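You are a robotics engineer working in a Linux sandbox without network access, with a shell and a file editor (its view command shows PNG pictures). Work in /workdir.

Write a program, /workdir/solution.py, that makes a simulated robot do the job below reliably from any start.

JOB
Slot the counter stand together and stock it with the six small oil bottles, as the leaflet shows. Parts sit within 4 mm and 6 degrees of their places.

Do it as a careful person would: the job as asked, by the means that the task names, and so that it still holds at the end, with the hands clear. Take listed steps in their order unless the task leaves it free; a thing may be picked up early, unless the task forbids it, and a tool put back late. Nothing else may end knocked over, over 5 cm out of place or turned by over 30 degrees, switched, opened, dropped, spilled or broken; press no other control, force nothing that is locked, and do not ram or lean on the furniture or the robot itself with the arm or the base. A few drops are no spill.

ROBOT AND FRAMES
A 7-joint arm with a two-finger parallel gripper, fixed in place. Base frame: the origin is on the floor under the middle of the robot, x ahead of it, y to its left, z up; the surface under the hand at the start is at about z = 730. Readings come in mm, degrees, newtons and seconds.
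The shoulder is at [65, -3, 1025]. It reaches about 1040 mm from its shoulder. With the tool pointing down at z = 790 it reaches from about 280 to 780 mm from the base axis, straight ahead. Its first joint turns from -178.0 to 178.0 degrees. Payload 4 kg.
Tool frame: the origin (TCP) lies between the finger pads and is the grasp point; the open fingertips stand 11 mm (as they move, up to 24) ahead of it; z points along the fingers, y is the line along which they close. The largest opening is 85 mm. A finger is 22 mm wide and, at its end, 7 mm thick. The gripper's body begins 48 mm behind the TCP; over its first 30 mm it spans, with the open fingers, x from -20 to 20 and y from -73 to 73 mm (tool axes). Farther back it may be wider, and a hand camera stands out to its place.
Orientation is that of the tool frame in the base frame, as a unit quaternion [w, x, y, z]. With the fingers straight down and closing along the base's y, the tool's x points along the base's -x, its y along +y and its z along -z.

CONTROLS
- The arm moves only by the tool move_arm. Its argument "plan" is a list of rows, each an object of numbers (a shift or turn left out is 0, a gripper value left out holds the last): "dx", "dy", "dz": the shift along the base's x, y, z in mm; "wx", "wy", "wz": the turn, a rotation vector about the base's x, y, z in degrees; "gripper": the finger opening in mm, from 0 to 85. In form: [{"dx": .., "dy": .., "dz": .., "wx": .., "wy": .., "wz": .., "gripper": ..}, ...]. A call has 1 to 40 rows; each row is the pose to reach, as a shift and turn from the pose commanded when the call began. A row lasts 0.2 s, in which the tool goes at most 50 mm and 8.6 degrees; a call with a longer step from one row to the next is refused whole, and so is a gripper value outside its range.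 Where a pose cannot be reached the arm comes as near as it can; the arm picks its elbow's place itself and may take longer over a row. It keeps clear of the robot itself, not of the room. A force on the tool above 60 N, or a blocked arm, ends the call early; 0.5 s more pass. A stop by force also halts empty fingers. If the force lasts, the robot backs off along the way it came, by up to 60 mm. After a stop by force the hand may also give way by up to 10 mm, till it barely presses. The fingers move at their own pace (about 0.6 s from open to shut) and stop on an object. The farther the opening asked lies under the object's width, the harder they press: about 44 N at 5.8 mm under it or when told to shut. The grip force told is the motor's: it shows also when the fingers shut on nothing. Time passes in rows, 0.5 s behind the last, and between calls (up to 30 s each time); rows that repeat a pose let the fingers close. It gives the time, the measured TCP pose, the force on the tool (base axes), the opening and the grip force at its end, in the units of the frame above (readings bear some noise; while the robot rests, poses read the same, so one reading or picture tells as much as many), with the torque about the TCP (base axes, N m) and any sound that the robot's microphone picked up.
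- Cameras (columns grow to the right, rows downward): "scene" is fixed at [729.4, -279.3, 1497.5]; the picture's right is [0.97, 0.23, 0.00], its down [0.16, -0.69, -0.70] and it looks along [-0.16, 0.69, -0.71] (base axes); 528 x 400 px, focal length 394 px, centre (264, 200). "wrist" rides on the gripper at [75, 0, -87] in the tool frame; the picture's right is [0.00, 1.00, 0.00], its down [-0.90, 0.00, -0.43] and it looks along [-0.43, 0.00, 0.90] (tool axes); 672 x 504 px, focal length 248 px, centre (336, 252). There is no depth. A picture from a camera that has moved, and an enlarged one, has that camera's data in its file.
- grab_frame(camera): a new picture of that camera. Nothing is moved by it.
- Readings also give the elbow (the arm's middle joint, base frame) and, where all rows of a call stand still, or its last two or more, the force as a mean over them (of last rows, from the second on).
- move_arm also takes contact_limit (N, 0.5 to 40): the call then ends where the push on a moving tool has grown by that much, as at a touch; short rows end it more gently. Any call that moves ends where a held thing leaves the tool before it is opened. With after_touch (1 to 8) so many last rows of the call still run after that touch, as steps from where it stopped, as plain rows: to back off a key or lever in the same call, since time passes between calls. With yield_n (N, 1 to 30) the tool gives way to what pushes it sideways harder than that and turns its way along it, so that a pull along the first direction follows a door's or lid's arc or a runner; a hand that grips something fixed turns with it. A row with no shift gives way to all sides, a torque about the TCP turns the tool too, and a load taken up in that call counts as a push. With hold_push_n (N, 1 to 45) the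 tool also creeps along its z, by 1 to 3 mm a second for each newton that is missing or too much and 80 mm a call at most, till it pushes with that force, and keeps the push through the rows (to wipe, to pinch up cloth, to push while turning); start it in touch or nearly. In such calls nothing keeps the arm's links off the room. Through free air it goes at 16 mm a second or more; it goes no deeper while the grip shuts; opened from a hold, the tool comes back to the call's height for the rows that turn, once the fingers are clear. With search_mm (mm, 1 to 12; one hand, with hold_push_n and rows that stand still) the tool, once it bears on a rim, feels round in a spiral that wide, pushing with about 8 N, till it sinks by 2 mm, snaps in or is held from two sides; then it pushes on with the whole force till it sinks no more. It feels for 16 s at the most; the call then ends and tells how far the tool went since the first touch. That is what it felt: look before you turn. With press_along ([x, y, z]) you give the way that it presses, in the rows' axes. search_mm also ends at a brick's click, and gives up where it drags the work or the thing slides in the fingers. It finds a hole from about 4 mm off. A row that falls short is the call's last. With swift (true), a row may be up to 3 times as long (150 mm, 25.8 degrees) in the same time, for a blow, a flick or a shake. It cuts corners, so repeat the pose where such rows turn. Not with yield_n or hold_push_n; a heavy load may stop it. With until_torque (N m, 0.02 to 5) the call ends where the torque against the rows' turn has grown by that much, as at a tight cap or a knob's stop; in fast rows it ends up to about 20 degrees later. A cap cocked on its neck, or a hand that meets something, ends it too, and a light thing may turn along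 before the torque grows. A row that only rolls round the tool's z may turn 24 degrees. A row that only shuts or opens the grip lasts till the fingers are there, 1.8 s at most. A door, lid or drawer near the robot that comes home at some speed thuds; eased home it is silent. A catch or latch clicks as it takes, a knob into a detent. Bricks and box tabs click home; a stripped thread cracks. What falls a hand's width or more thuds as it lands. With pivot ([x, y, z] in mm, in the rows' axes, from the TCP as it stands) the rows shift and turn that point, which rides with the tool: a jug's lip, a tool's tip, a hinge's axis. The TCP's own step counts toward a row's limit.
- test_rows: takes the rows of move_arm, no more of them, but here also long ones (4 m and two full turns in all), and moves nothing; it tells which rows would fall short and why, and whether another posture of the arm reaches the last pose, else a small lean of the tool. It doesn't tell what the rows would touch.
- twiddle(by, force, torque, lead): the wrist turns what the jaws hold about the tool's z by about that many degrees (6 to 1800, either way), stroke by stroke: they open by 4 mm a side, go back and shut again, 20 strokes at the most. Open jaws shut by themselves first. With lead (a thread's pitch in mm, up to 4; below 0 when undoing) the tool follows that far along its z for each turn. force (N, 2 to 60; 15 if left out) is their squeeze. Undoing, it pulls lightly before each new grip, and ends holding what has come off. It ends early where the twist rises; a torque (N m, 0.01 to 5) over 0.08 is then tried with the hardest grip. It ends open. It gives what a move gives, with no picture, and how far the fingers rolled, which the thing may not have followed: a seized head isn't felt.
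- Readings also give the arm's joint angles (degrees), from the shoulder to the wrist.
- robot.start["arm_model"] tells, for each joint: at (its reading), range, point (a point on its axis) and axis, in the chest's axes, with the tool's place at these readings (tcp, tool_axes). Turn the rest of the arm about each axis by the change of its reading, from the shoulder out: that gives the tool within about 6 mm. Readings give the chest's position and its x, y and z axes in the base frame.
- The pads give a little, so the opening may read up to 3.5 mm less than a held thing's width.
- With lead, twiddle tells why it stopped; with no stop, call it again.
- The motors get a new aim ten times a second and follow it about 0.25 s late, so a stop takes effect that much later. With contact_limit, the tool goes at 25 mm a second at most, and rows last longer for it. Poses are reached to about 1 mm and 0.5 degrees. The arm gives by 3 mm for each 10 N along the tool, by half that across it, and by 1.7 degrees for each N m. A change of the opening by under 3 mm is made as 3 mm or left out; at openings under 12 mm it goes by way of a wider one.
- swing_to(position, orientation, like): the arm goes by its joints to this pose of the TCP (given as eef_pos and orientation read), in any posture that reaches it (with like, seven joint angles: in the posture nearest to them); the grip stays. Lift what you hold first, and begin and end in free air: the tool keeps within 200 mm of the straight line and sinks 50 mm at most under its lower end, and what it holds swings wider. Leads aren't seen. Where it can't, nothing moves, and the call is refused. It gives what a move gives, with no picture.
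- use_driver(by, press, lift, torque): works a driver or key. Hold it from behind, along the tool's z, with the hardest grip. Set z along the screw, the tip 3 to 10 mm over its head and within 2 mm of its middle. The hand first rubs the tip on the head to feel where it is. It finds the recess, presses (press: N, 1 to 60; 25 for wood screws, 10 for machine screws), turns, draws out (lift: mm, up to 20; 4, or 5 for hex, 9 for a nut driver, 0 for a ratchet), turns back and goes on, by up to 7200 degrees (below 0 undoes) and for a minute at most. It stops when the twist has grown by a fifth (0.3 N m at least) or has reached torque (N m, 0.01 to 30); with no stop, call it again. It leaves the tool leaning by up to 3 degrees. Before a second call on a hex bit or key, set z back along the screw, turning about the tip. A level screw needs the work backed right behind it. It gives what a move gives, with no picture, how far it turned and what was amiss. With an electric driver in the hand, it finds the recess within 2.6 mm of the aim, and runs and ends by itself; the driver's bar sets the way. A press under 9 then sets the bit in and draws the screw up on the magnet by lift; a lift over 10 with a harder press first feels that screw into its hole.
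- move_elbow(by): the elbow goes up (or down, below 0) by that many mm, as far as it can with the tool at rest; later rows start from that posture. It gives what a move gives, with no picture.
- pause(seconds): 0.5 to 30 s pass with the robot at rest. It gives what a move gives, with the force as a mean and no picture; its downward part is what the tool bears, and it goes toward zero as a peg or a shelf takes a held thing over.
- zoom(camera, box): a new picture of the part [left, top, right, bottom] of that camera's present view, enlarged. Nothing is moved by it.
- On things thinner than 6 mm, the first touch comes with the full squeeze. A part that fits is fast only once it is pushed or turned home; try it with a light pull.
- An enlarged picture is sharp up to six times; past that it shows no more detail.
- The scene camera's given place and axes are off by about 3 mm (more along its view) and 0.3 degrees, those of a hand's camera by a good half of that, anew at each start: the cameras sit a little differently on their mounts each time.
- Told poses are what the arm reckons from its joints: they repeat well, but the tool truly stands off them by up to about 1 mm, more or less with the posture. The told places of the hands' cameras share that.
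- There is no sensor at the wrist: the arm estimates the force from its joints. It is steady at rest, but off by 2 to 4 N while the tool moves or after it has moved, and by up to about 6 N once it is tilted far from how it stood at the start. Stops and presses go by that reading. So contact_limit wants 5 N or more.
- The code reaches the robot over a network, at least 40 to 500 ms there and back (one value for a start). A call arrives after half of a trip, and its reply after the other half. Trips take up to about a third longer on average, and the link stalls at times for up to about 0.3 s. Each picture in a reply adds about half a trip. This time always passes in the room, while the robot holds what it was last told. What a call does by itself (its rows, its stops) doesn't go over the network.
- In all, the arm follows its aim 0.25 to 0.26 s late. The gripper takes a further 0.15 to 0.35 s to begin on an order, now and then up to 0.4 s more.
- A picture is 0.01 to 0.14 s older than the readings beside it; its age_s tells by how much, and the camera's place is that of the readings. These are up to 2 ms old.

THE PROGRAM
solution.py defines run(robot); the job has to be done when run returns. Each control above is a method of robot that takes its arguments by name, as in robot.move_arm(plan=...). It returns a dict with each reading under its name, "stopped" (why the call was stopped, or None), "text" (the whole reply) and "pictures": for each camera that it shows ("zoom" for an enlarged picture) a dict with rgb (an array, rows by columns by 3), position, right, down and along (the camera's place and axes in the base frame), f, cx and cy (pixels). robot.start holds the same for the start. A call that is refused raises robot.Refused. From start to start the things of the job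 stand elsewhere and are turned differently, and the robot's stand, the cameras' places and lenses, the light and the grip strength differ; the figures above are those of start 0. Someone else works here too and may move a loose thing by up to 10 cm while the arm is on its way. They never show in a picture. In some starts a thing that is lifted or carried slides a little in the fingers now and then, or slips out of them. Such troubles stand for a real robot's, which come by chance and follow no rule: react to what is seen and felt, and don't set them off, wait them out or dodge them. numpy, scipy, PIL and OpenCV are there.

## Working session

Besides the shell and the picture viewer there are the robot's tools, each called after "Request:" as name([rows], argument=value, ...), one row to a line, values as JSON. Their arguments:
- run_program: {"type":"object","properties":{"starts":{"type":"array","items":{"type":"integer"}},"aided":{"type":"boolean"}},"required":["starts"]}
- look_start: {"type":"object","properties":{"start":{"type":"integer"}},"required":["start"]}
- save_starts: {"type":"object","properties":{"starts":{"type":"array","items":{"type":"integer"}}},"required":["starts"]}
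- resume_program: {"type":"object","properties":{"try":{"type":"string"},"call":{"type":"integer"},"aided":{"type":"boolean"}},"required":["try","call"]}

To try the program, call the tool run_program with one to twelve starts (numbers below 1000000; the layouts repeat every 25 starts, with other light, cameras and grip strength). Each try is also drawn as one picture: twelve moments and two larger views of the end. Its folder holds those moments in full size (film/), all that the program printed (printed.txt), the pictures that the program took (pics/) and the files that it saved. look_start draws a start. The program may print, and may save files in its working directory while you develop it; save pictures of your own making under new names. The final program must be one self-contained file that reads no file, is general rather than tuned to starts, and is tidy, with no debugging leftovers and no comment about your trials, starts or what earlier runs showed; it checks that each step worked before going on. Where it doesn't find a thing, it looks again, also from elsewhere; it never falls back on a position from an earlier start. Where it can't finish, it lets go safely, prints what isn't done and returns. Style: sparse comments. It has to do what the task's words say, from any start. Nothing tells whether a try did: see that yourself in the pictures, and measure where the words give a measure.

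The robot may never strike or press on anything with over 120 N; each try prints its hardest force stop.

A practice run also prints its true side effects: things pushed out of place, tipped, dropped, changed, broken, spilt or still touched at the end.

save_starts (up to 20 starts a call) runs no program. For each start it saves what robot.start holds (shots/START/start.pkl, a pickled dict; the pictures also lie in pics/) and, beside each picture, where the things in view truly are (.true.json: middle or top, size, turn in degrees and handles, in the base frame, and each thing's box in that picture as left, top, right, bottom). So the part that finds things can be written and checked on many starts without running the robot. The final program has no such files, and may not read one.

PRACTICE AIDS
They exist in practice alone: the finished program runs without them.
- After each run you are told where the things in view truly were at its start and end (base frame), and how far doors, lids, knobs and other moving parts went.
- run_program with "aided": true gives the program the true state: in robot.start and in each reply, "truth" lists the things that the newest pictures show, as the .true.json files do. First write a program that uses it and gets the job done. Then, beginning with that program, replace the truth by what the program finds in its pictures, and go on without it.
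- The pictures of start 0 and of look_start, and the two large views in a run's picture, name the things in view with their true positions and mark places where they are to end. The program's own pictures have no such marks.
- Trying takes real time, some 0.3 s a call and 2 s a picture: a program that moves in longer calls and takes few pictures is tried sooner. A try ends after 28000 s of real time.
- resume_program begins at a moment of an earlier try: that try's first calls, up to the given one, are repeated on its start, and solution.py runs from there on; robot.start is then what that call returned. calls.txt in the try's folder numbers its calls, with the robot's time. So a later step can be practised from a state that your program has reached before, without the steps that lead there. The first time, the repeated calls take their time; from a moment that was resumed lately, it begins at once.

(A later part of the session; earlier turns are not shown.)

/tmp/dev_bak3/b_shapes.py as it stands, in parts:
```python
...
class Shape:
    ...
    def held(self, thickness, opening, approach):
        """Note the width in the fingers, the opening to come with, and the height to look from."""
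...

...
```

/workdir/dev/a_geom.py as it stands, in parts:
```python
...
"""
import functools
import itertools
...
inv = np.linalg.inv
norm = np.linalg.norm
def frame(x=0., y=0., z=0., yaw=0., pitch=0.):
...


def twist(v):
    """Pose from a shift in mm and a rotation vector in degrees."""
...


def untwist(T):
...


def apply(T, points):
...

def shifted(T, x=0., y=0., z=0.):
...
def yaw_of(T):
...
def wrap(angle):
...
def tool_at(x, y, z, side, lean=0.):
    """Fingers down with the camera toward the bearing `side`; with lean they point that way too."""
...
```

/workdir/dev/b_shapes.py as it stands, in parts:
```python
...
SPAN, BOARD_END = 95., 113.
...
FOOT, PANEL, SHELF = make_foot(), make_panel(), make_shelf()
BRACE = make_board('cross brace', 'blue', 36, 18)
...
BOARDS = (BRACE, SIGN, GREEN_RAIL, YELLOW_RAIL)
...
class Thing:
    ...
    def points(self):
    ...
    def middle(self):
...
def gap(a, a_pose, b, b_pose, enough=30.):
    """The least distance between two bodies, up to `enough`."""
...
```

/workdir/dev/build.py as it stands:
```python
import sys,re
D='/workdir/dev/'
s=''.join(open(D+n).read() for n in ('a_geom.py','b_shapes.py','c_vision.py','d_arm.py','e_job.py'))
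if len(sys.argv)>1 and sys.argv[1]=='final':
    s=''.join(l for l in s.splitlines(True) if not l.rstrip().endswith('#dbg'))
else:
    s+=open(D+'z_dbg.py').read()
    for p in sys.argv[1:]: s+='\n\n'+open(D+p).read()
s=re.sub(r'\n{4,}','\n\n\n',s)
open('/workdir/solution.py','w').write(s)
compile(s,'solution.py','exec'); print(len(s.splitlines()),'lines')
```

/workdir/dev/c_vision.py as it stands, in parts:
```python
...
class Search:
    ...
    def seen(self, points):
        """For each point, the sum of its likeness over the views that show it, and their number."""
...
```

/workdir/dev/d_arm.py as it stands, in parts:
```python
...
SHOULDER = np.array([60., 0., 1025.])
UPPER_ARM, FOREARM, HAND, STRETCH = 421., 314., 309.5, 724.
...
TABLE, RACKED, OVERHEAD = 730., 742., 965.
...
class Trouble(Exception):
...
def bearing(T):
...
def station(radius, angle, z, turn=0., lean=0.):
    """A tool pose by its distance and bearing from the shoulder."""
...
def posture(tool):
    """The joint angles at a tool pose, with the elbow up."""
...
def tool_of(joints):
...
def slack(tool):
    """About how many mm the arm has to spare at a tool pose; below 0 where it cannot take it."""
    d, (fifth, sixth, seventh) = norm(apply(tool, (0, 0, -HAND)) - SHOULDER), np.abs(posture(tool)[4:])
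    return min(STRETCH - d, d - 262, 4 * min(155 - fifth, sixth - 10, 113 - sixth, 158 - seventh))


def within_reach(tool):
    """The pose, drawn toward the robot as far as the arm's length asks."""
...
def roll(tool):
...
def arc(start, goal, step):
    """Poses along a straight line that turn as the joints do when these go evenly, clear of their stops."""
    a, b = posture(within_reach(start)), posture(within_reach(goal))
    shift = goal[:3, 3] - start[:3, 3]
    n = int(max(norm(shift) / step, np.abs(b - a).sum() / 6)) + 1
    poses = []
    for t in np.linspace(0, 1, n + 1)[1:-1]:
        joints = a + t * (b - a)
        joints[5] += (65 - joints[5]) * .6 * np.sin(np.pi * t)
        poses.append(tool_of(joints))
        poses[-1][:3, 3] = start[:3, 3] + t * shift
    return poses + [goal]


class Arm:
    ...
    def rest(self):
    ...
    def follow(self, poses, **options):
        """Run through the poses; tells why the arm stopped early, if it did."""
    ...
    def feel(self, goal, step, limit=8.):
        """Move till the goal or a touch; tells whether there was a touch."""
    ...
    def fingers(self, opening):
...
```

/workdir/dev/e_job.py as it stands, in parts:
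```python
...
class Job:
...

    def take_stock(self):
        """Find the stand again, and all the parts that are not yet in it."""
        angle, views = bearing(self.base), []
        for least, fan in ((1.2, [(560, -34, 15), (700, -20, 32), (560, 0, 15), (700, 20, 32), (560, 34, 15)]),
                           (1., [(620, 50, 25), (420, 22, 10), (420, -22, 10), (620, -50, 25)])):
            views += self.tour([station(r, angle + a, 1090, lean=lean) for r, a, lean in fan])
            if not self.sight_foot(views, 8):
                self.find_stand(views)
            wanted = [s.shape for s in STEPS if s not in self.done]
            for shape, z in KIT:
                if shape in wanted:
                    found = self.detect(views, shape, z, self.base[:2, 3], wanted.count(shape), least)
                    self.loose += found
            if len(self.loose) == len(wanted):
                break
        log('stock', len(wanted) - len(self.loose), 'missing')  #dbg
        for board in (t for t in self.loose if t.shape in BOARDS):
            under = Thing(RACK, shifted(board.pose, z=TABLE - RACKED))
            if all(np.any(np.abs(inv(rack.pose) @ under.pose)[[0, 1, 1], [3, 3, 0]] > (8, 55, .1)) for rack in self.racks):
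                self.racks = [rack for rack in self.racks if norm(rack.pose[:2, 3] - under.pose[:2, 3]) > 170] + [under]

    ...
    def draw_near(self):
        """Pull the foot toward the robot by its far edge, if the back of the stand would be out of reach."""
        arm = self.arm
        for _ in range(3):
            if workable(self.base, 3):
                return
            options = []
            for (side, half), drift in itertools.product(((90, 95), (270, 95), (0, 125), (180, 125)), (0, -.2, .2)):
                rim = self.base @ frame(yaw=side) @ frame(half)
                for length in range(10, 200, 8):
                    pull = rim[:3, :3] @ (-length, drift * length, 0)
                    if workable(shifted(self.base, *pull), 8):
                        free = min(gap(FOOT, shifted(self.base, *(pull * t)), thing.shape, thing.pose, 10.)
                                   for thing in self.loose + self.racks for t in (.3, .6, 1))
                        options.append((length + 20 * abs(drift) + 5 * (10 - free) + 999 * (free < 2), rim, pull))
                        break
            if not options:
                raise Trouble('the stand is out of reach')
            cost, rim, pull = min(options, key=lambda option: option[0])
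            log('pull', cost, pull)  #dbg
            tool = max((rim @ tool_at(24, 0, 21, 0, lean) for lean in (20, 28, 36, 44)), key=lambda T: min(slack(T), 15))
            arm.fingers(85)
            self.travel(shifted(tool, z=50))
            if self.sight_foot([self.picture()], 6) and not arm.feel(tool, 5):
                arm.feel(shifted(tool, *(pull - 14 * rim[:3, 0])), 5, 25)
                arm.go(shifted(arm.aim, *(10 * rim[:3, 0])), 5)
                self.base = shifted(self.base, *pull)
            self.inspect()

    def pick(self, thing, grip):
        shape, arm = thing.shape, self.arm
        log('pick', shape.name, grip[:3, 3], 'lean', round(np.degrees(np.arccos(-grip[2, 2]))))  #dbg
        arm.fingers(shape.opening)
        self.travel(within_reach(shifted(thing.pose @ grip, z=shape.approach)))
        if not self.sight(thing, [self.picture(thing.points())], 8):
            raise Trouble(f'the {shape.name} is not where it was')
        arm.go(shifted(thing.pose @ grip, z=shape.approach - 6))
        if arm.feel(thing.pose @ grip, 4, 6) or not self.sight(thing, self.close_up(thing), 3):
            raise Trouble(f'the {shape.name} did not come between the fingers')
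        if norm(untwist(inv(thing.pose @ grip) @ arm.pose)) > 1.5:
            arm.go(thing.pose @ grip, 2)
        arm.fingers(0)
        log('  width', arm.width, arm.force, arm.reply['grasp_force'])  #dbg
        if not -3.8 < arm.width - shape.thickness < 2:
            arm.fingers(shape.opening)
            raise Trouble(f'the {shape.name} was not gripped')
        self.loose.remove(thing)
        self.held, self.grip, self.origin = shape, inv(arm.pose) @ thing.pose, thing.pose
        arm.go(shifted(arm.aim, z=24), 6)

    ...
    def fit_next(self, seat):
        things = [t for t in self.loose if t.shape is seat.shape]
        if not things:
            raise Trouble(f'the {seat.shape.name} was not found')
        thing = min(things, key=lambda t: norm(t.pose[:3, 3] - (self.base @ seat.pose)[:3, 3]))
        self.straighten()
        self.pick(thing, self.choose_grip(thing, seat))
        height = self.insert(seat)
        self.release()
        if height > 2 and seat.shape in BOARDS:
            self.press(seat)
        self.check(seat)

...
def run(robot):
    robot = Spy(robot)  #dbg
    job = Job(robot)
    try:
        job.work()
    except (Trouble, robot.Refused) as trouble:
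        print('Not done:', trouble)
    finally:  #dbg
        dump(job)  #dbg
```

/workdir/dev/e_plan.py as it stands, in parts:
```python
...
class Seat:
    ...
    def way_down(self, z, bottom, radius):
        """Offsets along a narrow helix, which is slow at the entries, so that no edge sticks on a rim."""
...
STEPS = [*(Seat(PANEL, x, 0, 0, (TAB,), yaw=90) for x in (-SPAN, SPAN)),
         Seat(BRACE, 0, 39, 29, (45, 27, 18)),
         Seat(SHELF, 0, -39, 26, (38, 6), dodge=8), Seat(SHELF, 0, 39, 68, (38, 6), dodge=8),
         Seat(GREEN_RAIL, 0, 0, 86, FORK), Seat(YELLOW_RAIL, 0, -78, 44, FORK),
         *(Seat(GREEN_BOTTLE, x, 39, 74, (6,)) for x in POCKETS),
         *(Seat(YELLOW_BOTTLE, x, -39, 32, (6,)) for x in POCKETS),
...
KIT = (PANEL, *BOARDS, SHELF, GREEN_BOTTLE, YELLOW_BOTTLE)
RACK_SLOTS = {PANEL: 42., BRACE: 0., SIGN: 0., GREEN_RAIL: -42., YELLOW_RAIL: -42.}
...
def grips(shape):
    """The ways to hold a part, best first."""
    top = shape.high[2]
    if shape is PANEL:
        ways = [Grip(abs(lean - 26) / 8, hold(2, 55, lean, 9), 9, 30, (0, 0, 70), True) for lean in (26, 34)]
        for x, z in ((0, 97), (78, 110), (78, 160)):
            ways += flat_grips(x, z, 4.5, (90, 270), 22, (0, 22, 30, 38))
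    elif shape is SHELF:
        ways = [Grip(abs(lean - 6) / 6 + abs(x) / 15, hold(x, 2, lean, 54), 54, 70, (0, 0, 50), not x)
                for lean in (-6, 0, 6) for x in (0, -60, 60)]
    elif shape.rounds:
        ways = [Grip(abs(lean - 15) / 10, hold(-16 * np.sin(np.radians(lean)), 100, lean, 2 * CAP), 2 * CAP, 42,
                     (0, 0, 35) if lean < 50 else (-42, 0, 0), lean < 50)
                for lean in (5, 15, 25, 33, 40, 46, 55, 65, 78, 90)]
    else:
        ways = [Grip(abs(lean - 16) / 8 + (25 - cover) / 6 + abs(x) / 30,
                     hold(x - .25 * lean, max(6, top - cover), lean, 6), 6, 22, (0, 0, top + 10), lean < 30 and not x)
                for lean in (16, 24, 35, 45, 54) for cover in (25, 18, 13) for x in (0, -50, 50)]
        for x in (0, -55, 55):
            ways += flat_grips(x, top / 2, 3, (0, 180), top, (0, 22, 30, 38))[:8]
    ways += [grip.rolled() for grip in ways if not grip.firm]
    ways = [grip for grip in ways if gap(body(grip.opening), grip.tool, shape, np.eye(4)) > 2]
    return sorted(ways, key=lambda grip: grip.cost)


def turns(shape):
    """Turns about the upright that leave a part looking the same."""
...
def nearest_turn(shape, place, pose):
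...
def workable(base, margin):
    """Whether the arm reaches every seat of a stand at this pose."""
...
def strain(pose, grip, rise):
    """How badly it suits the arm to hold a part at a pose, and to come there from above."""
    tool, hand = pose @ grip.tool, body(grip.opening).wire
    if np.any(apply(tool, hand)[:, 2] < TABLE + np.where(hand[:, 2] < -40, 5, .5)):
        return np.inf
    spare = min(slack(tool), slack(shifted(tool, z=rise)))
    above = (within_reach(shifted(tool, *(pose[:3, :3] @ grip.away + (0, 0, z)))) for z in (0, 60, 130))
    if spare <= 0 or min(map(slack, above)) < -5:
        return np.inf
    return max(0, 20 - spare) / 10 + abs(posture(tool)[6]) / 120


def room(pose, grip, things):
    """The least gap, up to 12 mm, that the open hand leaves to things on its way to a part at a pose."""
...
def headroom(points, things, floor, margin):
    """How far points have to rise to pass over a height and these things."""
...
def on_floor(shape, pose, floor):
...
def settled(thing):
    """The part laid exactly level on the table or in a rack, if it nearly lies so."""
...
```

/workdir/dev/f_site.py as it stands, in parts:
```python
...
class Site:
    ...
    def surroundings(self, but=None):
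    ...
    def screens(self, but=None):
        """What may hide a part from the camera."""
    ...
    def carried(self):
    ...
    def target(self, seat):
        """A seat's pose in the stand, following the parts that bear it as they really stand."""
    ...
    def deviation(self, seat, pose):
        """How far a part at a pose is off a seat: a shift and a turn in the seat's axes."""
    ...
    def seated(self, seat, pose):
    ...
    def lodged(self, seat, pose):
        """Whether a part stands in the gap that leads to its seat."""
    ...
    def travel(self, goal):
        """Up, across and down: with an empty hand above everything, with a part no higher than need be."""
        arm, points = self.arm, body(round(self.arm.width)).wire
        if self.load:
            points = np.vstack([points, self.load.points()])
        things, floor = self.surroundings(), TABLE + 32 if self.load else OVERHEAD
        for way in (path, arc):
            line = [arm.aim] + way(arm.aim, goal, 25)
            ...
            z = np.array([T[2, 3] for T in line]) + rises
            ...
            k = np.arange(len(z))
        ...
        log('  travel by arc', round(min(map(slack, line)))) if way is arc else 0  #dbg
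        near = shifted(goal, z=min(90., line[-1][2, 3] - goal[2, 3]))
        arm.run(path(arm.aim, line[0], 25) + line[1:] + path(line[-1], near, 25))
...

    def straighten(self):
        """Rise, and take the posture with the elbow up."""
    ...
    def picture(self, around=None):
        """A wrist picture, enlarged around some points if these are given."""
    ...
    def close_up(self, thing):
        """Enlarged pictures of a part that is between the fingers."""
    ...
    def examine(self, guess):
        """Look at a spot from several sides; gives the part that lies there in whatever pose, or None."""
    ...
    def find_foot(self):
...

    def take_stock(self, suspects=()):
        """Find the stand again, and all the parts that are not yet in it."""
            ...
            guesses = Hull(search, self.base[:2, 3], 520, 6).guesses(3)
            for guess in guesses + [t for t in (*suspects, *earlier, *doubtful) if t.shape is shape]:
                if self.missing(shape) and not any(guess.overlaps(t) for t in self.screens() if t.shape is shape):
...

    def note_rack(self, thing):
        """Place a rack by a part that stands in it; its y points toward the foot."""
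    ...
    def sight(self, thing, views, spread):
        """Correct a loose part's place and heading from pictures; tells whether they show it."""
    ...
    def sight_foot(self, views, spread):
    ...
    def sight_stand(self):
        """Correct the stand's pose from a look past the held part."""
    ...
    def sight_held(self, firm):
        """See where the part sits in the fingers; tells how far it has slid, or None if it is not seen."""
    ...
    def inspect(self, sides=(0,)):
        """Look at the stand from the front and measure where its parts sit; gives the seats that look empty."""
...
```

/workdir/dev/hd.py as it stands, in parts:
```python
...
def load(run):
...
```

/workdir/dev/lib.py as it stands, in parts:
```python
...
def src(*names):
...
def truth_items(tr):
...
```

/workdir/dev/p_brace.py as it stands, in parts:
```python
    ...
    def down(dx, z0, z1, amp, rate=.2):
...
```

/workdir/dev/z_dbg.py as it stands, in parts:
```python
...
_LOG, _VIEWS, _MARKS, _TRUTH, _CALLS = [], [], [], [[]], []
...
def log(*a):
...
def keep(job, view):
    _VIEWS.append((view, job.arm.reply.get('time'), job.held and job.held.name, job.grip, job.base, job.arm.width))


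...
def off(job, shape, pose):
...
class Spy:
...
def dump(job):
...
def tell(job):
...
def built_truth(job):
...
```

```bash
cd /workdir; git init -q . 2>/dev/null; mv dev/e_job.py /tmp/e_job_old.py
cat > /workdir/dev/g_job.py <<'E'


# ---------------------------------------------------------------- seating a part

class Descent:
    """Brings the held part down into its seat."""
    ASIDE = -7.

    def __init__(self, site, seat, place):
        self.site, self.arm, self.seat = site, site.arm, seat
        self.target = site.target(seat)
        self.turn = nearest_turn(seat.shape, site.base @ self.target, place)

    def tool(self, x=0., y=0., z=0., pitch=0.):
        return self.site.base @ self.target @ frame(x, y, z, 0, pitch) @ self.turn @ inv(self.site.load.pose)

    def offset(self):
        return (inv(self.site.base @ self.target) @ self.site.carried().pose)[:3, 3]

    def slide(self):
        """How far the part has moved in the fingers since it was last seen."""
        slide = self.site.sight_held(True)
        if slide is None:
            raise Trouble(f'the {self.seat.shape.name} is not seen in the fingers')
        return slide

    def ease(self, top, bottom, radius, aside=0., pitch=0.):
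        arm, ledge = self.arm, self.seat.ledge
        poses = [self.tool(aside + x, y, z, pitch * np.clip((z - ledge + 4) / 2.5, 0, 1))
                 for x, y, z in self.seat.way_down(top, bottom, radius)]
        for k in range(0, len(poses), 20):
            stopped = arm.follow(poses[k:k + 20], contact_limit=8)
            log('    eased', radius, self.offset(), 'lag', round(arm.pose[2, 3] - arm.aim[2, 3], 1), arm.force, bool(stopped))  #dbg
            if stopped or arm.pose[2, 3] > arm.aim[2, 3] + 3.5:
                return

    def lower(self, bottom, aside=0.):
        """Down to a height, in wider circles after a catch; tells whether it went at the first go."""
        seat, arm = self.seat, self.arm
        for go, radius in enumerate((1.4, 2., 1.4, 2.6, 1.4, 3.2)):
            top = min(self.offset()[2], seat.depth) + 3
            arm.feel(self.tool(aside, 0, top), 3)
            self.ease(top, bottom, radius, aside)
            if not bottom and self.offset()[2] < 4:
                self.push()
            if self.offset()[2] < bottom + 2:
                return not go
            arm.follow([shifted(arm.pose, z=.5)])
            log('  CAUGHT', seat.shape.name, self.offset())  #dbg
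            self.slide()
            if self.offset()[2] < bottom + 2:
                return False
        raise Trouble(f'the {seat.shape.name} does not go in')

    def push(self):
        self.arm.feel(self.tool(z=-10), 1.5, 6 if self.seat.shape.rounds else 10)
        log('  pushed', self.site.deviation(self.seat, self.site.carried().pose), self.arm.force, self.arm.reply['torque'])  #dbg
        if self.offset()[2] < -4.5:
            raise Trouble(f'the {self.seat.shape.name} has missed its seat')

    def land(self):
        """Rest a board level on both panels, its notches beside them."""
        ledge = self.seat.ledge
        self.lower(ledge + 2, self.ASIDE)
        self.arm.feel(self.tool(self.ASIDE, 0, ledge - 2.5), 1, 8)
        log('  landed', self.offset(), self.arm.force)  #dbg
        self.arm.follow([shifted(self.arm.pose, z=.2)])
        return self.site.base @ self.target @ frame(self.ASIDE, 0, ledge) @ self.turn

    def rise(self):
        """Lift a board's notches off the panels; tells whether they came off."""
        x, _, z = self.offset()
        return not self.arm.feel(self.tool(x, 0, max(z + 2, self.seat.ledge + 6)), 1.5, 10)

    def engage(self, radius, pitch):
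        """Let a board's notches find the panels, the lower end first; tells whether both did."""
        ledge = self.seat.ledge
        self.arm.feel(self.tool(z=ledge + 4, pitch=pitch), 1.5)
        self.ease(ledge + 4, ledge - 4.5, radius, pitch=pitch)
        return self.offset()[2] < ledge - 3 and self.slide() < .9

    def sweep(self):
        """Slide the brace along under a light push till both loose panels drop into its notches."""
        arm, ledge = self.arm, self.seat.ledge
        x = self.offset()[0]
        self.target = inv(self.site.base) @ self.site.carried().pose @ inv(self.turn) @ frame(-x, 0, -ledge)
        for x, z, limit in ((x, -1.3, 10), (5.3, -1.3, 14), (None, -3.5, 10), (0, -3.5, 14), (0, -6, 10)):
            stopped = arm.feel(self.tool(self.offset()[0] if x is None else x, 0, ledge + z), .5, limit)
            log('    swept', self.offset(), arm.force, arm.reply['torque'], stopped)  #dbg
        return self.offset()[2] < ledge - 4.5 and self.slide() < .9

    def run(self, lodged, go):
        """Seat the part. Gives its pose where it is left resting on the panels instead, for a new grip."""
        seat, true = self.seat, True
        if not lodged:
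            self.site.travel(self.tool(y=-seat.dodge, z=seat.depth + 20))
            true = self.slide() < 1
            self.site.sight_stand()
        if seat.shape not in BOARDS:
            self.lower(0)
            return None
        x, _, z = self.offset()
        if seat.shape is BRACE:
            engaged = lodged and x < -4 and self.sweep()
        elif lodged:
            engaged = not self.rise() or self.engage(*((1.4, .8), (2.2, .8), (1.8, -.8), (2.8, .8))[go % 4])
        else:
            engaged = true and self.lower(seat.ledge + 5) and self.engage(1.4, .8)
        if not engaged and (self.offset()[2] > seat.depth or self.rise()):
            return self.land()
        self.ease(self.offset()[2], 0, 0 if seat.shape is BRACE else 1)
        self.push()
        return None


# ---------------------------------------------------------------- the job

class Job(Site):
    """Picks, carries and seats the parts, and sets right what goes amiss."""

    def __init__(self, robot):
        super().__init__(robot)
        self.grip = self.origin = None
        self.tries = collections.Counter()
        self.chance = np.random.default_rng(0)

    def trespass(self, tool):
        """How far the wrist comes, low down, over ground beyond the kit, where unknown things may stand."""
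        known = cv2.convexHull(np.vstack([self.ground, SHOULDER[:2]]).astype(np.float32))
        low = [p for p in apply(tool, [(0, 0, -100), (0, 0, -200), (0, 0, -300)]) if p[2] < OVERHEAD + 60]
        return max([0.] + [30 - cv2.pointPolygonTest(known, tuple(map(float, p[:2])), True) for p in low])

    def best_pose(self, poses, grip, rise, things):
        """Of some poses of a part, the one that suits a grip best, with its cost."""
        costs = [strain(pose, grip, rise) + self.trespass(pose @ grip.tool) / 40 for pose in poses]
        best = np.inf, None
        for k in np.argsort(costs)[:24]:
            if costs[k] >= best[0]:
                break
            free = room(poses[k], grip, things)
            if free > 1.2 and costs[k] + (12 - free) / 5 < best[0]:
                best = costs[k] + (12 - free) / 5, poses[k]
        return best

    def plan(self, thing, ways, places, rise, whim):
        """The grip, the part's pose and the place that go best together, or None."""
        others, least, best = self.surroundings(thing), np.inf, None
        for grip in ways:
            cost = grip.cost + whim * self.chance.random()
            if cost < least:
                taking, pose = self.best_pose([thing.pose @ turn for turn in turns(thing.shape)], grip, 25, others)
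                if cost + taking < least:
                    setting, place = self.best_pose(places, grip, rise, others) if places else (0, pose)
                    if cost + taking + setting < least:
                        least, best = cost + taking + setting, (grip, pose, place)
        log('  plan', round(least, 1)) if best else 0  #dbg
        return best

    def free_places(self, thing, rolls):
        """Poses on clear ground among the kit at which a part may be set down, rolled about its x."""
        def cells(points):
            return np.round((points[:, :2] - self.base[:2, 3]) / 5 + 200).astype(np.int32).clip(0, 399)
        shape, rated = thing.shape, []
        clear = cv2.fillConvexPoly(np.zeros((400, 400), np.uint8), cells(self.ground), 1)
        for other in self.surroundings(thing):
            cv2.fillConvexPoly(clear, cv2.convexHull(cells(other.points())), 0)
        clear = 5 * ndimage.distance_transform_edt(clear).T
        for spot in self.chance.permutation(np.argwhere(clear > 20))[:2000]:
            pose = frame(*(self.base[:2, 3] + 5 * (spot - 200)), 0, self.chance.uniform(0, 360))
            pose = pose @ twist((0, 0, 0, self.chance.choice(rolls), 0, 0)) @ frame(*-shape.middle)
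            least = clear[tuple(cells(apply(pose, shape.wire)).T)].min()
            if least > 15:
                rated.append((norm(pose[:2, 3] - thing.pose[:2, 3]) / 20 - min(least, 40), pose))
        return [on_floor(shape, pose, TABLE) for _, pose in sorted(rated, key=lambda r: r[0])[:150]]

    def end_places(self, thing):
        """Poses of a board on end in a rack's wide slot, its top edge toward the robot."""
        places, shape = [], thing.shape
        for rack, bar, turn in itertools.product(self.racks, (-35, 35), turns(shape)):
            slot = rack.pose @ frame(bar, RACK_SLOTS[PANEL], RACKED - TABLE)
            slot = slot @ frame(yaw=0 if (inv(slot) @ frame(*SHOULDER))[0, 3] > 0 else 180)
            place = slot @ frame(-shape.middle[2], 0, BOARD_END, pitch=90) @ turn
            if all(gap(shape, place, other.shape, other.pose) > 12 for other in self.screens(thing)):
                places.append(place)
        return places

    def choose(self, thing, seat):
        """The next stage for a part, with its plan: its seat if it stands upright, else a step toward that."""
        shape, whim = thing.shape, min(max(self.tries[seat] - 2, 0), 4) / 2
        ways, firm = grips(shape), [grip for grip in grips(shape) if grip.firm]

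        def stages():
            if self.lodged(seat, thing.pose):
                yield 'lodged', firm, None, 0
            elif thing.pose[2, 2] > .85:
                yield 'seat', firm, [self.base @ seat.pose @ turn for turn in turns(shape)], seat.depth + 14
            if self.racks and shape in BOARDS and abs(thing.pose[2, 1]) > .7:
                yield 'end', ways, self.end_places(thing), 25
            yield 'aside', ways, self.free_places(thing, (0,)), 25
            if shape is not SHELF:
                yield 'aside', ways, self.free_places(thing, (-90, 90)), 25

        for stage, options, places, rise in stages():
            best = (places or stage == 'lodged') and self.plan(thing, options, places, rise, whim)
            if best:
                return stage, *best
        raise Trouble(f'there is no way to hold the {shape.name}')

    def draw_near(self):
        """Pull the foot toward the robot by its far edge, if the back of the stand would be out of reach."""
        arm = self.arm
        for _ in range(3):
            if workable(self.base, 3):
                return
            options = []
            for (side, half), drift in itertools.product(((90, 95), (270, 95), (0, 125), (180, 125)), (0, -.2, .2)):
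                rim = self.base @ frame(yaw=side) @ frame(half)
                for length in range(10, 200, 8):
                    pull = rim[:3, :3] @ (-length, drift * length, 0)
                    if workable(shifted(self.base, *pull), 8):
                        free = min((gap(FOOT, shifted(self.base, *(pull * t)), thing.shape, thing.pose, 10.)
                                    for thing in self.loose + self.racks for t in (.3, .6, 1)), default=10.)
                        options.append((length + 20 * abs(drift) + 5 * (10 - free) + 999 * (free < 2), rim, pull))
                        break
            if not options:
                raise Trouble('the stand is out of reach')
            cost, rim, pull = min(options, key=lambda option: option[0])
            log('pull', cost, pull)  #dbg
            tool = max((rim @ tool_at(24, 0, 21, 0, lean) for lean in (20, 28, 36, 44)), key=lambda T: min(slack(T), 15))
            arm.fingers(85)
            self.travel(shifted(tool, z=50))
            if self.sight_foot([self.picture()], 6) and not arm.feel(tool, 5):
                arm.feel(shifted(tool, *(pull - 14 * rim[:3, 0])), 5, 25)
                arm.go(shifted(arm.aim, *(10 * rim[:3, 0])), 5)
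                self.base = shifted(self.base, *pull)
            self.inspect()

    def holding(self):
        return -4.5 < self.arm.width - self.grip.width < 2.5

    def pick(self, thing, grip):
        shape, arm = thing.shape, self.arm

        def tool(back=0.):
            return thing.pose @ frame(*(grip.away * back)) @ grip.tool

        log('pick', shape.name, grip.tool[:3, 3], 'lean', round(np.degrees(np.arccos(-tool()[2, 2]))), 'firm' * grip.firm, posture(tool()).round())  #dbg
        arm.fingers(grip.opening)
        self.travel(within_reach(tool(1)))
        if not self.sight(thing, [self.picture(thing.points())], 8):
            raise Trouble(f'the {shape.name} is not where it was')
        arm.go(tool(.88))
        self.grip = grip
        arm.feel(tool(), 4, 6)
        if norm((arm.pose - tool())[:3, 3]) < 3.5 and self.sight(thing, self.close_up(thing), 3):
            if norm(untwist(inv(tool()) @ arm.pose)) > 1.5:
                arm.feel(tool(), 2)
            arm.fingers(0)
            log('  width', arm.width, arm.force, arm.reply['grasp_force'])  #dbg
            if self.holding():
                self.note_rack(thing)
                self.loose.remove(thing)
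                self.load = Thing(shape, inv(arm.pose) @ thing.pose)
                return
        self.release()
        raise Trouble(f'the {shape.name} was not gripped')

    def lift(self):
        """Draw the part up along the fingers' pads."""
        arm = self.arm
        up = (0, 0, 1) - arm.aim[2, 1] * arm.aim[:3, 1]
        if arm.feel(shifted(arm.aim, *(24 * up / norm(up))), 5, 15):
            raise Trouble(f'the {self.load.shape.name} is caught')

    def release(self):
        arm, grip = self.arm, self.grip
        arm.fingers(grip.opening)
        self.load = None
        away = (arm.aim @ inv(grip.tool))[:3, :3] @ grip.away
        arm.go(shifted(arm.aim, *(away * (36 / norm(away) if grip.firm else 1.2))), 9)

    def set_down(self, place):
        """Lower the held part onto a place, feeling for a slot there; tells whether it came all the way down."""
        arm = self.arm
        self.travel(shifted(place, z=36) @ inv(self.load.pose))
        self.sight_held(self.grip.firm)
        for aside in (0, 1, -1, 2, -2, 3.5, -3.5):
            tool = place @ frame(y=aside) @ inv(self.load.pose)
            arm.feel(shifted(tool, z=16), 3)
            arm.feel(shifted(tool, z=-10), 1.5, 6)
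            log('  set down', aside, arm.pose[:3, 3] - tool[:3, 3], arm.force)  #dbg
            if arm.pose[2, 3] < tool[2, 3] + 6:
                return True
            arm.go(shifted(arm.aim, z=5))
        return False

    def lean_over(self):
        """Tip a board that stands on end away from the hand, so that it comes to rest on its slot's rim."""
        arm, board = self.arm, self.carried()
        normal = board.pose[:3, 1] * np.sign(board.pose[:3, 1] @ arm.pose[:3, 2])
        pivot = board.middle() - (0, 0, BOARD_END - 6)

        def tipped(angle):
            return twist(np.r_[pivot, angle * np.cross((0, 0, 1), normal)]) @ frame(*-pivot)

        arm.follow([shifted(tipped(angle), z=.6) @ arm.pose for angle in range(2, 17, 2)], contact_limit=8)
        return Thing(board.shape, tipped(21) @ board.pose)

    def put_back(self):
        """Set the held part down where it came from, or where it is if it was not lifted."""
        arm, place = self.arm, self.origin
        if place is None or arm.feel(shifted(arm.aim, z=30), 5, 15) or not self.set_down(place):
            arm.feel(shifted(arm.aim, z=-60), 2.5, 6)
        thing = self.carried()
        self.release()
        return thing

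    def review(self, seats, sides=(0,)):
        """Take parts that are not in their seats off the list of what is done; tells whether all are well."""
        empty, well = self.inspect(sides), True
        log('  lean', [round(float(np.degrees(self.done[s][0, 2])), 1) for s in STEPS[:2] if s in self.done], built_truth(self))  #dbg
        for seat in seats:
            thing = Thing(seat.shape, self.base @ self.done[seat])
            if seat in empty or not self.seated(seat, thing.pose) and self.tries[seat] < 7:
                log('  AMISS', seat.shape.name, seat in empty, self.deviation(seat, thing.pose))  #dbg
                del self.done[seat]
                self.loose.append(thing)
                well = False
        return well

    def movable(self):
        """The parts in the stand that no later part holds down."""
        placed = [seat for seat in STEPS if seat in self.done]
        return [seat for seat in placed if seat in STEPS[5:] or seat is placed[-1]]

    def advance(self, seat):
        """Take a part for this seat one stage on."""
        def distance(thing):
            whim = 60 * max(self.tries[seat] - 4, 0) * self.chance.random()
            return norm(thing.middle() - apply(self.base @ seat.pose, seat.shape.middle)) + whim

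        thing = min((t for t in self.loose if t.shape is seat.shape), key=distance, default=None)
        if not thing:
            raise Trouble(f'the {seat.shape.name} was not found')
        stage, grip, thing.pose, place = self.choose(thing, seat)
        log('stage', stage, seat.shape.name, self.tries[seat])  #dbg
        self.straighten()
        self.origin = None
        self.pick(thing, grip)
        if stage != 'lodged':
            self.lift()
            self.origin = thing.pose
        if stage in ('seat', 'lodged'):
            descent = Descent(self, seat, place)
            resting = descent.run(stage == 'lodged', self.tries[seat])
            if resting is None:
                self.done[seat] = descent.target @ frame(*descent.offset())
            else:
                self.loose.append(Thing(seat.shape, resting))
            self.release()
            if resting is None and not self.review([seat]):
                raise Trouble(f'the {seat.shape.name} does not sit in its place')
            return
        if not self.set_down(place):
            raise Trouble(f'the {seat.shape.name} could not be set down')
        thing = self.lean_over() if stage == 'end' else settled(self.carried())
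        self.release()
        self.loose.append(thing)
        if stage == 'end':
            self.look_again(thing)

    def look_again(self, thing):
        self.straighten()
        self.travel(station(480, bearing(thing.pose), 1090))
        self.loose.remove(thing)
        self.loose += filter(None, [self.examine(thing)])

    def let_go(self):
        """Empty the hand and take it out of the way; notes where a part that it held may be."""
        if self.load:
            thing = self.carried()
            try:
                self.arm.rest()
                if self.holding():
                    thing = self.put_back()
            finally:
                self.load = None
                self.loose.append(thing)
            tell(self)  #dbg
        self.straighten()

    def work(self):
        """Go through the steps till a last look finds all well; gives what went amiss last otherwise."""
        self.straighten()
        self.find_foot()
        self.take_stock()
        amiss, sure = None, True
        while True:
            seat = next((seat for seat in STEPS if seat not in self.done), None)
            self.tries[seat] += 1
            if self.tries[seat] > 16:
                return amiss
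            try:
                if not sure:
                    self.let_go()
                    self.take_stock()
                    sure = self.review(self.movable(), (-90, 0, 90))
                elif seat:
                    self.draw_near()
                    self.advance(seat)
                elif self.review(self.movable(), (-90, 0, 90)):
                    return None
                else:
                    sure = False
            except (Trouble, self.robot.Refused) as trouble:
                log('TROUBLE', trouble, self.load and (self.load.shape.name, self.carried().middle()))  #dbg
                amiss, sure = trouble, False


def run(robot):
    robot = Spy(robot)  #dbg
    job = Job(robot)
    try:
        amiss = job.work()
        if amiss:
            print('Stopped:', amiss)
            job.let_go()
    except (Trouble, robot.Refused) as trouble:
        print('Stopped:', trouble)
    finally:  #dbg
        dump(job)  #dbg
    for seat in STEPS:
        if seat not in job.done or not job.seated(seat, job.base @ job.done[seat]):
            print('Not done:', seat.shape.name, 'is not in its place')
E
python - <<'E'
p='/workdir/dev/build.py'; s=open(p).read(); s=s.replace("'e_job.py'","'e_plan.py','f_site.py','g_job.py'"); open(p,'w').write(s)
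p='/workdir/dev/a_geom.py'; s=open(p).read(); s=s.replace("import functools","import collections\nimport functools"); open(p,'w').write(s)
p='/workdir/dev/z_dbg.py'; s=open(p).read(); s=s.replace("job.held and job.held.name, job.grip,","job.load and job.load.shape.name, job.load and job.load.pose,"); open(p,'w').write(s)
p='/workdir/dev/f_site.py'; s=open(p).read(); s=s.replace("def take_stock(self, suspects=()):","def take_stock(self):").replace("(*suspects, *earlier, *doubtful)","earlier[::-1] + doubtful"); open(p,'w').write(s)
E
rm -rf .git; python dev/build.py
cat > dev/t_plan.py <<'E'
exec(open('/workdir/dev/lib.py').read()); exec(src('a_geom.py','b_shapes.py','c_vision.py','d_arm.py','e_plan.py','f_site.py','g_job.py','z_dbg.py'))
def world(s):
    d=json.load(open(f'/workdir/shots/{s}/pics/000_scene.true.json'))
    tr=d if isinstance(d,list) else d.get('things',d)
    it=truth_items(tr); base=[p for m,p in it if m is FOOT][0]
    if [t for t in tr if t['name']=='stand foot'][0]['size'][0]<200: base=base@frame(yaw=90)
    if abs(wrap(yaw_of(base)+90-bearing(base)))>90: base=base@frame(yaw=180)
    job=Job.__new__(Job); job.base=base; job.loose=[Thing(m,p) for m,p in it if m is not FOOT]; job.racks=[]; job.done={}; job.load=None
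    job.tries=collections.Counter(); job.chance=np.random.default_rng(s)
    for t in job.loose: job.note_rack(t)
    job.ground=cv2.convexHull(np.vstack([t.points() for t in job.surroundings()])[:, :2].astype(np.float32))[:,0]
    while not workable(job.base,8): job.base=job.base@frame(y=-8)
    return job
def lean(T): return round(np.degrees(np.arccos(-T[2,2])))
if __name__=='__main__':
    for sh in KIT: print(sh.name,len(grips(sh)),sum(g.firm for g in grips(sh)))
    rng=np.random.default_rng(0)
    for j in rng.uniform([-90,-30,0,10,-150,15,-150],[90,30,0,100,150,110,150],(3,7)): print(j,posture(tool_of(j)))
    for s in range(12):
        job=world(s); out=[]; t0=time.time()
        for seat in STEPS:
            c=[t for t in job.loose if t.shape is seat.shape]
            if not c: out.append('-'); job.done[seat]=seat.pose; continue
            th=min(c,key=lambda t: norm(t.middle()-(job.base@seat.pose)[:3,3]))
            try:
                st,g,pose,place=job.choose(th,seat); out.append(f"{st[0]}{lean(g.tool)}/{_LOG[-1].split()[-1]}")
            except Trouble: out.append('FAIL')
            job.loose.remove(th); job.done[seat]=seat.pose
        print(s,len(job.racks),' '.join(out),round(time.time()-t0))
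E
python dev/t_plan.py
```

```text
1824 lines
Still running in the background as job /tmp/bash_jobs.1000/83888f7a1860 (pid 5650).
```

```bash
cat /tmp/bash_jobs.1000/83888f7a1860/stdout /tmp/bash_jobs.1000/83888f7a1860/stderr; kill -- -$(cat /tmp/bash_jobs.1000/83888f7a1860/pid); cd /workdir; cat > /tmp/prof.py <<'E'
__name__='x'
exec(open('/workdir/dev/t_plan.py').read())
import cProfile,pstats
job=world(0)
t0=time.time()
for sh in KIT: print(sh.name,len(grips(sh)),sum(g.firm for g in grips(sh)),round(time.time()-t0),flush=True)
def f():
    for seat in STEPS[0],STEPS[2],STEPS[7]:
        th=[t for t in job.loose if t.shape is seat.shape][0]
        print(job.choose(th,seat)[0],flush=True)
cProfile.run('f()','/tmp/p.out'); pstats.Stats('/tmp/p.out').sort_stats('cumtime').print_stats(12)
E
timeout 400 python /tmp/prof.py | cut -c1-150
```

```text
1824 lines
```

```bash
cd /workdir; cat > /tmp/prof.py <<'E'
__name__='x'
exec(open('/workdir/dev/t_plan.py').read())
t0=time.time()
for sh in KIT: print(sh.name,len(grips(sh)),[(round(g.cost,1),lean(g.tool)) for g in grips(sh) if g.firm],round(time.time()-t0),flush=True)
rng=np.random.default_rng(0)
for j in rng.uniform([-90,-30,0,10,-150,15,-150],[90,30,0,100,150,110,150],(3,7)): print(j,posture(tool_of(j)))
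E
timeout 100 python /tmp/prof.py | cut -c1-200
```

```text
side panel 96 [] 0
cross brace 117 [(0.0, 16), (1.0, 24), (1.2, 16), (2.0, 16), (2.2, 24), (3.0, 24)] 0
sign board 117 [(0.0, 16), (1.0, 24), (1.2, 16), (2.0, 16), (2.2, 24), (3.0, 24)] 0
green rail 117 [(0.0, 16), (1.0, 24), (1.2, 16), (2.0, 16), (2.2, 24), (3.0, 24)] 0
yellow rail 117 [(0.0, 16), (1.0, 24), (1.2, 16), (2.0, 16), (2.2, 24), (3.0, 24)] 0
shelf 15 [(0.0, 6), (1.0, 0), (2.0, 6)] 0
green bottle 14 [(0.0, 15), (1.0, 5), (1.0, 25), (1.8, 33), (2.5, 40), (3.1, 46)] 0
yellow bottle 14 [(0.0, 15), (1.0, 5), (1.0, 25), (1.8, 33), (2.5, 40), (3.1, 46)] 0
[ 24.65 -13.81   0.    11.49  93.98 101.71  31.99] [-155.35    4.      0.     11.49  -83.43  100.5    45.35]
[  41.31    2.62    0.     83.43 -149.18   96.45 -139.92] [  41.31    2.62    0.     83.43 -149.18   96.45 -139.92]
[  41.34  -19.46    0.     58.73  -60.09   55.16 -141.5 ] [  41.34  -19.46    0.     58.73  -60.09   55.16 -141.5 ]
```

```bash
cd /workdir; sed -i 's/ways = \[grip for grip in ways if gap(body/ways = [grip for grip in ways if grip.firm or gap(body/' dev/e_plan.py; sed -i '/for j in rng.uniform/d; /for sh in KIT: print/d' dev/t_plan.py; timeout 500 python -u dev/t_plan.py
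```

```text
(no output)
```

```bash
cd /workdir; cat > /tmp/prof.py <<'E'
__name__='x'
exec(open('/workdir/dev/t_plan.py').read())
base=frame(587,397,730,-54)@frame(y=-40)
for seat in STEPS[:7]+STEPS[-1:]:
    for turn in turns(seat.shape):
        tool=base@seat.pose@turn@grips(seat.shape)[0].tool
        print(seat.shape.name,round(slack(tool)),posture(tool).round())
E
timeout 100 python /tmp/prof.py | cut -c1-200
```

```text
side panel 29 [ 48.  43.   0.  95.  19.  17. -29.]
side panel 25 [ 26.  43.   0.  96. -16.  16.  24.]
cross brace 53 [  45.   63.    0.   49.   17.   72. -104.]
cross brace 56 [ 29.  62.   0.  50. -17.  70. 103.]
shelf 137 [ 40.  52.   0.  75.   7.  54. -99.]
shelf 139 [34. 52.  0. 75. -7. 53. 97.]
shelf 54 [ 40.  60.   0.  49.   6.  72. -96.]
shelf 56 [34. 59.  0. 50. -6. 71. 94.]
green rail 83 [  45.   53.    0.   59.   17.   71. -105.]
green rail 86 [ 29.  53.   0.  60. -17.  70. 104.]
yellow rail 166 [  47.   47.    0.   82.   19.   55. -112.]
yellow rail 170 [ 28.  47.   0.  83. -20.  54. 110.]
sign board -23 [ 44.  71.   0.   0.  17. 111. -92.]
sign board -20 [ 30.  71.   0.   0. -17. 110.  91.]
```

```bash
cd /workdir; cat dev/p_sing.py; cat runs/025_start0/printed.txt | cut -c1-420 | head -30; grep -h ' miss ' runs/021_start2/log.txt runs/021_start3/log.txt | sed 's/.* j \[//; s/\].*//' | awk -F, '$6<12' | awk 'NR%6==1' | head -20
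```

```text
def run(robot):
    job = Job(robot); arm = job.arm
    job.straighten()
    def rows(poses):
        return [dict(zip(('dx', 'dy', 'dz', 'wx', 'wy', 'wz'), map(float, np.r_[T[:3, 3] - arm.aim[:3, 3], untwist(T @ inv(arm.aim))[3:]]))) for T in poses]
    first = True
    for turn, back in ((0, -20), (8, -30), (25, -30), (-50, 30), (-90, 90)):
        job.straighten()
        arm.go(station(560, -20, 1000))
        for goal in (station(540, -20, 930, turn, 66), station(600, -20, 1000, back, 40), station(620, -20, 1000, 90, 16)):
            poses = path(arm.aim, goal, 25)
            r = robot.test_rows(plan=rows(poses))
            if first: print({k: v for k, v in r.items() if k != 'text'}); first = False
            t0 = arm.reply['time']
            st = arm.follow(poses)
            print(turn, len(poses), round(arm.reply['time'] - t0, 1), np.round(arm.joints).astype(int), round(slack(goal)), untwist(inv(goal) @ arm.pose).round(1), st, '|', r['text'][:200])
{'stopped': None, 'every row is in reach': '', 'pictures': {}}
0 10 3.9 [-40  39 -26 142  -9 -65  18] -16 [ 0.  -0.6 -0.2 -0.1  0.2 -0. ] None | every row is in reach
0 7 3.0 [ -28   24  -24  102 -119  -34  103] 194 [-0.2  0.1  0.2 -0.2  0.3  0. ] None | every row is in reach
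0 20 3.5 [ -59   80 -121   79  -92  -95  175] 41 [ -0.6  -9.2  -0.2 -19.1  10.6  47.8] it fell short | would fall short: row 12, 13, 14, 15, 16, 17, 18, 19, 20 (row 12: joint 7 at its end (1 is at the shoulder); short by 1.0 mm and 7.0 degrees; another posture of the arm reaches the last pose)
Traceback (most recent call last):
  File "solution.py", line 1418, in run
    job.straighten()
    ~~~~~~~~~~~~~~^^
  File "solution.py", line 1083, in straighten
    arm.go(shifted(arm.aim, z=max(0., 1090 - arm.aim[2, 3])))
    ~~~~~~^^^^^^^^^^^^^^^^^^^^^^^^^^^^^^^^^^^^^^^^^^^^^^^^^^^
  File "solution.py", line 703, in go
    self.run(path(self.aim, goal, step))
    ~~~~~~~~^^^^^^^^^^^^^^^^^^^^^^^^^^^^
  File "solution.py", line 700, in run
    raise Trouble(f'the arm was stopped: {stopped}')
<run_path>.Trouble: the arm was stopped: it fell short
49.4, 35.7, 0.1, 109.7, 34.7, 11.4, -47.3
21.3, 35.3, -2.6, 110.5, -22.9, 9.5, 33.9
12.2, 35.1, -31.1, 119.2, 55.0, 9.0, -29.1
```

```bash
cd /workdir; python - <<'E'
p='/workdir/dev/d_arm.py'; s=open(p).read()
s=s.replace("""    return min(STRETCH - d, d - 262, 4 * min(155 - fifth, sixth - 10, 113 - sixth, 158 - seventh))
""","""    if sixth < 12:
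        fifth, seventh = 0, abs(roll(tool))
    return min(STRETCH - d, d - 262, 4 * min(155 - fifth, 113 - sixth, 158 - seventh))


def twisted(tool):
    \"\"\"Whether the wrist is so far round at a pose that the shortest turn may run it into its stops.\"\"\"
    fifth, sixth, _ = np.abs(posture(within_reach(tool))[4:])
    return fifth > 60 and sixth > 12 or abs(roll(tool)) > 140
""")
s=s.replace("        joints[5] += (65 - joints[5]) * .6 * np.sin(np.pi * t)\n","        joints[5] += max(0, 55 - joints[5]) * min(1, abs(b - a)[4] / 120) * np.sin(np.pi * t)\n")
s=s.replace("np.abs(b - a).sum() / 6)) + 1","(np.abs(b - a).sum() + 50) / 6)) + 1")
open(p,'w').write(s)
p='/workdir/dev/f_site.py'; s=open(p).read()
a=s.index("        for way in (path, arc):"); b=s.index("        near = shifted(goal, z=min(90.")
s=s[:a]+'''        line = [arm.aim] + (arc if twisted(arm.aim) or twisted(goal) else path)(arm.aim, goal, 25)
        rises = ndimage.maximum_filter1d([headroom(apply(T, points), things, floor, 22) for T in line], 3)
        z = np.array([T[2, 3] for T in line]) + rises
        z = np.minimum(np.maximum.accumulate(z), np.maximum.accumulate(z[::-1])[::-1])
        z[0], z[-1] = max(z[0], arm.aim[2, 3]), max(z[-1], goal[2, 3])
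        k = np.arange(len(z))
        z = (z - 25. * np.abs(k - k[:, None])).max(1)
        line = [shifted(T, z=height - T[2, 3]) for T, height in zip(line, z)]
        log('  arc', round(min(slack(within_reach(T)) for T in line)), posture(goal).round()) if twisted(arm.aim) or twisted(goal) else 0  #dbg
'''+s[b:]
open(p,'w').write(s)
p='/workdir/dev/e_plan.py'; s=open(p).read()
s=s.replace("    return max(0, 20 - spare) / 10 + abs(posture(tool)[6]) / 120","    return max(0, 20 - spare) / 10 + abs(roll(tool)) / 120 + twisted(tool)")
open(p,'w').write(s)
E
sed -i 's/while not workable(job.base,8): job.base=job.base@frame(y=-8)/for _ in range(20):\n        if not workable(job.base,8): job.base=job.base@frame(y=-8)/' dev/t_plan.py;  timeout 500 python -u dev/t_plan.py
```

```text
0 2 s26/0.1 s26/0.3 s16/1.7 s6/1.4 s6/1.8 s16/4.8 s16/2.1 s15/0.3 s15/0.3 s33/2.0 s15/0.3 s15/0.4 s15/0.4 a16/0.2 1
1 2 s26/0.1 s26/0.3 s16/1.7 s6/1.3 s6/1.8 s16/4.8 s16/2.1 s25/1.1 s15/0.3 s15/0.4 s15/0.1 s25/1.3 s15/0.3 s24/1.9 1
2 2 s26/0.2 s26/0.3 s16/1.8 s6/2.6 s6/2.0 s16/4.9 s16/2.2 s25/1.1 s15/0.4 s15/0.3 s15/0.1 s15/0.4 s15/0.4 a16/0.3 1
3 2 s26/0.2 s26/0.8 s16/1.6 s6/1.0 s6/1.8 s16/4.7 a16/5.0 s15/0.2 s25/1.2 s15/0.4 s15/0.1 s15/0.4 s15/0.2 s16/0.8 1
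4 2 s26/0.9 s26/0.7 s16/1.2 s6/0.9 s6/1.2 s16/4.3 s16/1.5 s46/3.2 s15/0.3 s33/2.6 s15/0.1 s15/0.1 s15/0.2 s16/0.4 1
5 2 s26/0.1 s26/0.5 s16/1.7 s6/1.6 s6/3.5 a16/6.0 s16/2.1 s15/0.1 s40/2.9 s15/0.4 s15/0.1 s15/0.3 s15/0.4 s24/2.0 1
6 2 s26/0.1 s26/0.4 s16/1.8 s6/1.5 s6/1.8 s16/4.9 s16/2.2 s15/0.1 s25/1.2 s15/0.4 s15/0.1 s15/0.4 s15/0.5 a16/0.4 1
7 2 s26/0.1 s26/0.6 s16/1.7 s6/1.3 s6/2.4 s16/4.7 s16/3.0 s15/0.1 s15/0.6 s15/0.2 s15/0.1 s15/0.2 s15/0.4 s24/1.8 1
8 2 s26/0.1 s26/0.7 s16/1.6 s6/1.1 s6/1.5 s16/4.8 s16/2.0 s25/1.1 s25/1.2 s15/0.2 s15/0.1 s15/0.4 s15/0.2 s16/0.9 1
9 2 s26/0.3 s26/0.4 s16/2.0 s6/1.4 s6/1.8 s16/4.8 s16/2.4 s15/0.0 s15/0.2 s15/0.5 s15/0.3 s15/0.4 s15/0.5 a16/0.3 1
10 2 s26/0.1 s26/0.5 s16/1.7 s6/1.2 s6/1.7 s16/6.4 s16/2.1 s15/0.1 s15/0.5 s15/0.3 s15/0.1 s15/0.4 s15/0.4 s24/2.0 1
11 2 s26/0.2 s26/0.6 s16/1.8 s6/1.0 s6/1.9 s16/4.8 s16/2.2 s15/0.3 s15/0.3 s15/0.4 s15/0.1 s15/0.3 s15/0.4 s24/1.9 1
```

```bash
cd /workdir; python - <<'E'
p='/workdir/dev/e_plan.py'; s=open(p).read()
s=s.replace("    above = (within_reach(shifted(tool, *(pose[:3, :3] @ grip.away + (0, 0, z)))) for z in (0, 60, 130))\n    if spare <= 0 or min(map(slack, above)) < -5:",
"    above = (within_reach(shifted(tool, z=z)) for z in (50, 100, 160) if tool[2, 3] + z < 1000)\n    if spare <= 0 or any(slack(T) < -5 for T in above):")
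open(p,'w').write(s)
E
cat > /tmp/prof.py <<'E'
__name__='x'
exec(open('/workdir/dev/t_plan.py').read())
for s,k in ((3,6),(5,5),(0,5)):
    job=world(s)
    for seat in STEPS[:k]:
        c=[t for t in job.loose if t.shape is seat.shape]; job.loose.remove(c[0]); job.done[seat]=seat.pose
    seat=STEPS[k]; th=[t for t in job.loose if t.shape is seat.shape][0]; oth=job.surroundings(th)
    print(s,seat.shape.name)
    for g in [g for g in grips(seat.shape) if g.firm]:
        print(' ',round(g.cost,1),[(round(slack(p@g.tool)),round(float(strain(p,g,25)),1),round(float(room(p,g,oth)),1)) for p in [th.pose@t for t in turns(seat.shape)]+[job.base@seat.pose@t for t in turns(seat.shape)]])
E
timeout 100 python /tmp/prof.py | cut -c1-200
```

```text
3 yellow rail
  0.0 [(137, 0.1, -4.8), (-43, inf, 6.1), (169, 0.5, 11.1), (73, 1.0, 11.1)]
  1.0 [(96, 0.1, -3.9), (-47, inf, 6.1), (152, 0.5, 11.0), (54, 1.0, 11.0)]
  1.2 [(138, 0.1, -2.0), (-43, inf, 7.5), (170, 0.5, 12.0), (73, 1.0, 12.0)]
  2.0 [(138, 0.1, 0.6), (-43, inf, 9.7), (171, 0.5, 12.0), (74, 1.0, 12.0)]
  2.2 [(97, 0.1, -2.3), (-47, inf, 10.1), (153, 0.5, 11.2), (55, 1.0, 11.2)]
  3.0 [(97, 0.1, 0.3), (-46, inf, 12.0), (154, 0.5, 12.0), (55, 1.0, 12.0)]
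5 green rail
  0.0 [(72, 0.3, -4.1), (-66, inf, -2.2), (135, 0.6, 12.0), (91, 0.9, 12.0)]
  1.0 [(103, 0.3, -4.1), (-100, inf, -9.2), (141, 0.6, 12.0), (76, 0.9, 12.0)]
  1.2 [(72, 0.3, -1.9), (-66, inf, -2.0), (134, 0.6, 12.0), (90, 0.9, 12.0)]
  2.0 [(71, 0.3, -2.0), (-66, inf, -1.8), (133, 0.6, 12.0), (89, 0.9, 12.0)]
  2.2 [(102, 0.3, -3.7), (-100, inf, -9.3), (140, 0.6, 12.0), (75, 0.9, 12.0)]
  3.0 [(102, 0.3, 0.0), (-100, inf, -5.9), (139, 0.6, 12.0), (74, 0.9, 12.0)]
0 green rail
  0.0 [(110, 0.2, -3.6), (-57, inf, -4.0), (129, 0.8, 12.0), (133, 0.7, 12.0)]
  1.0 [(149, 0.2, -3.6), (-97, inf, -9.0), (124, 0.8, 12.0), (129, 0.7, 12.0)]
  1.2 [(109, 0.2, -2.4), (-57, inf, -4.0), (129, 0.8, 12.0), (132, 0.7, 12.0)]
  2.0 [(109, 0.2, 2.6), (-57, inf, -4.2), (127, 0.8, 12.0), (131, 0.7, 12.0)]
  2.2 [(149, 0.2, -3.6), (-97, inf, -9.1), (123, 0.8, 12.0), (128, 0.7, 12.0)]
  3.0 [(149, 0.2, 0.0), (-97, inf, -5.7), (122, 0.8, 12.0), (127, 0.7, 12.0)]
```

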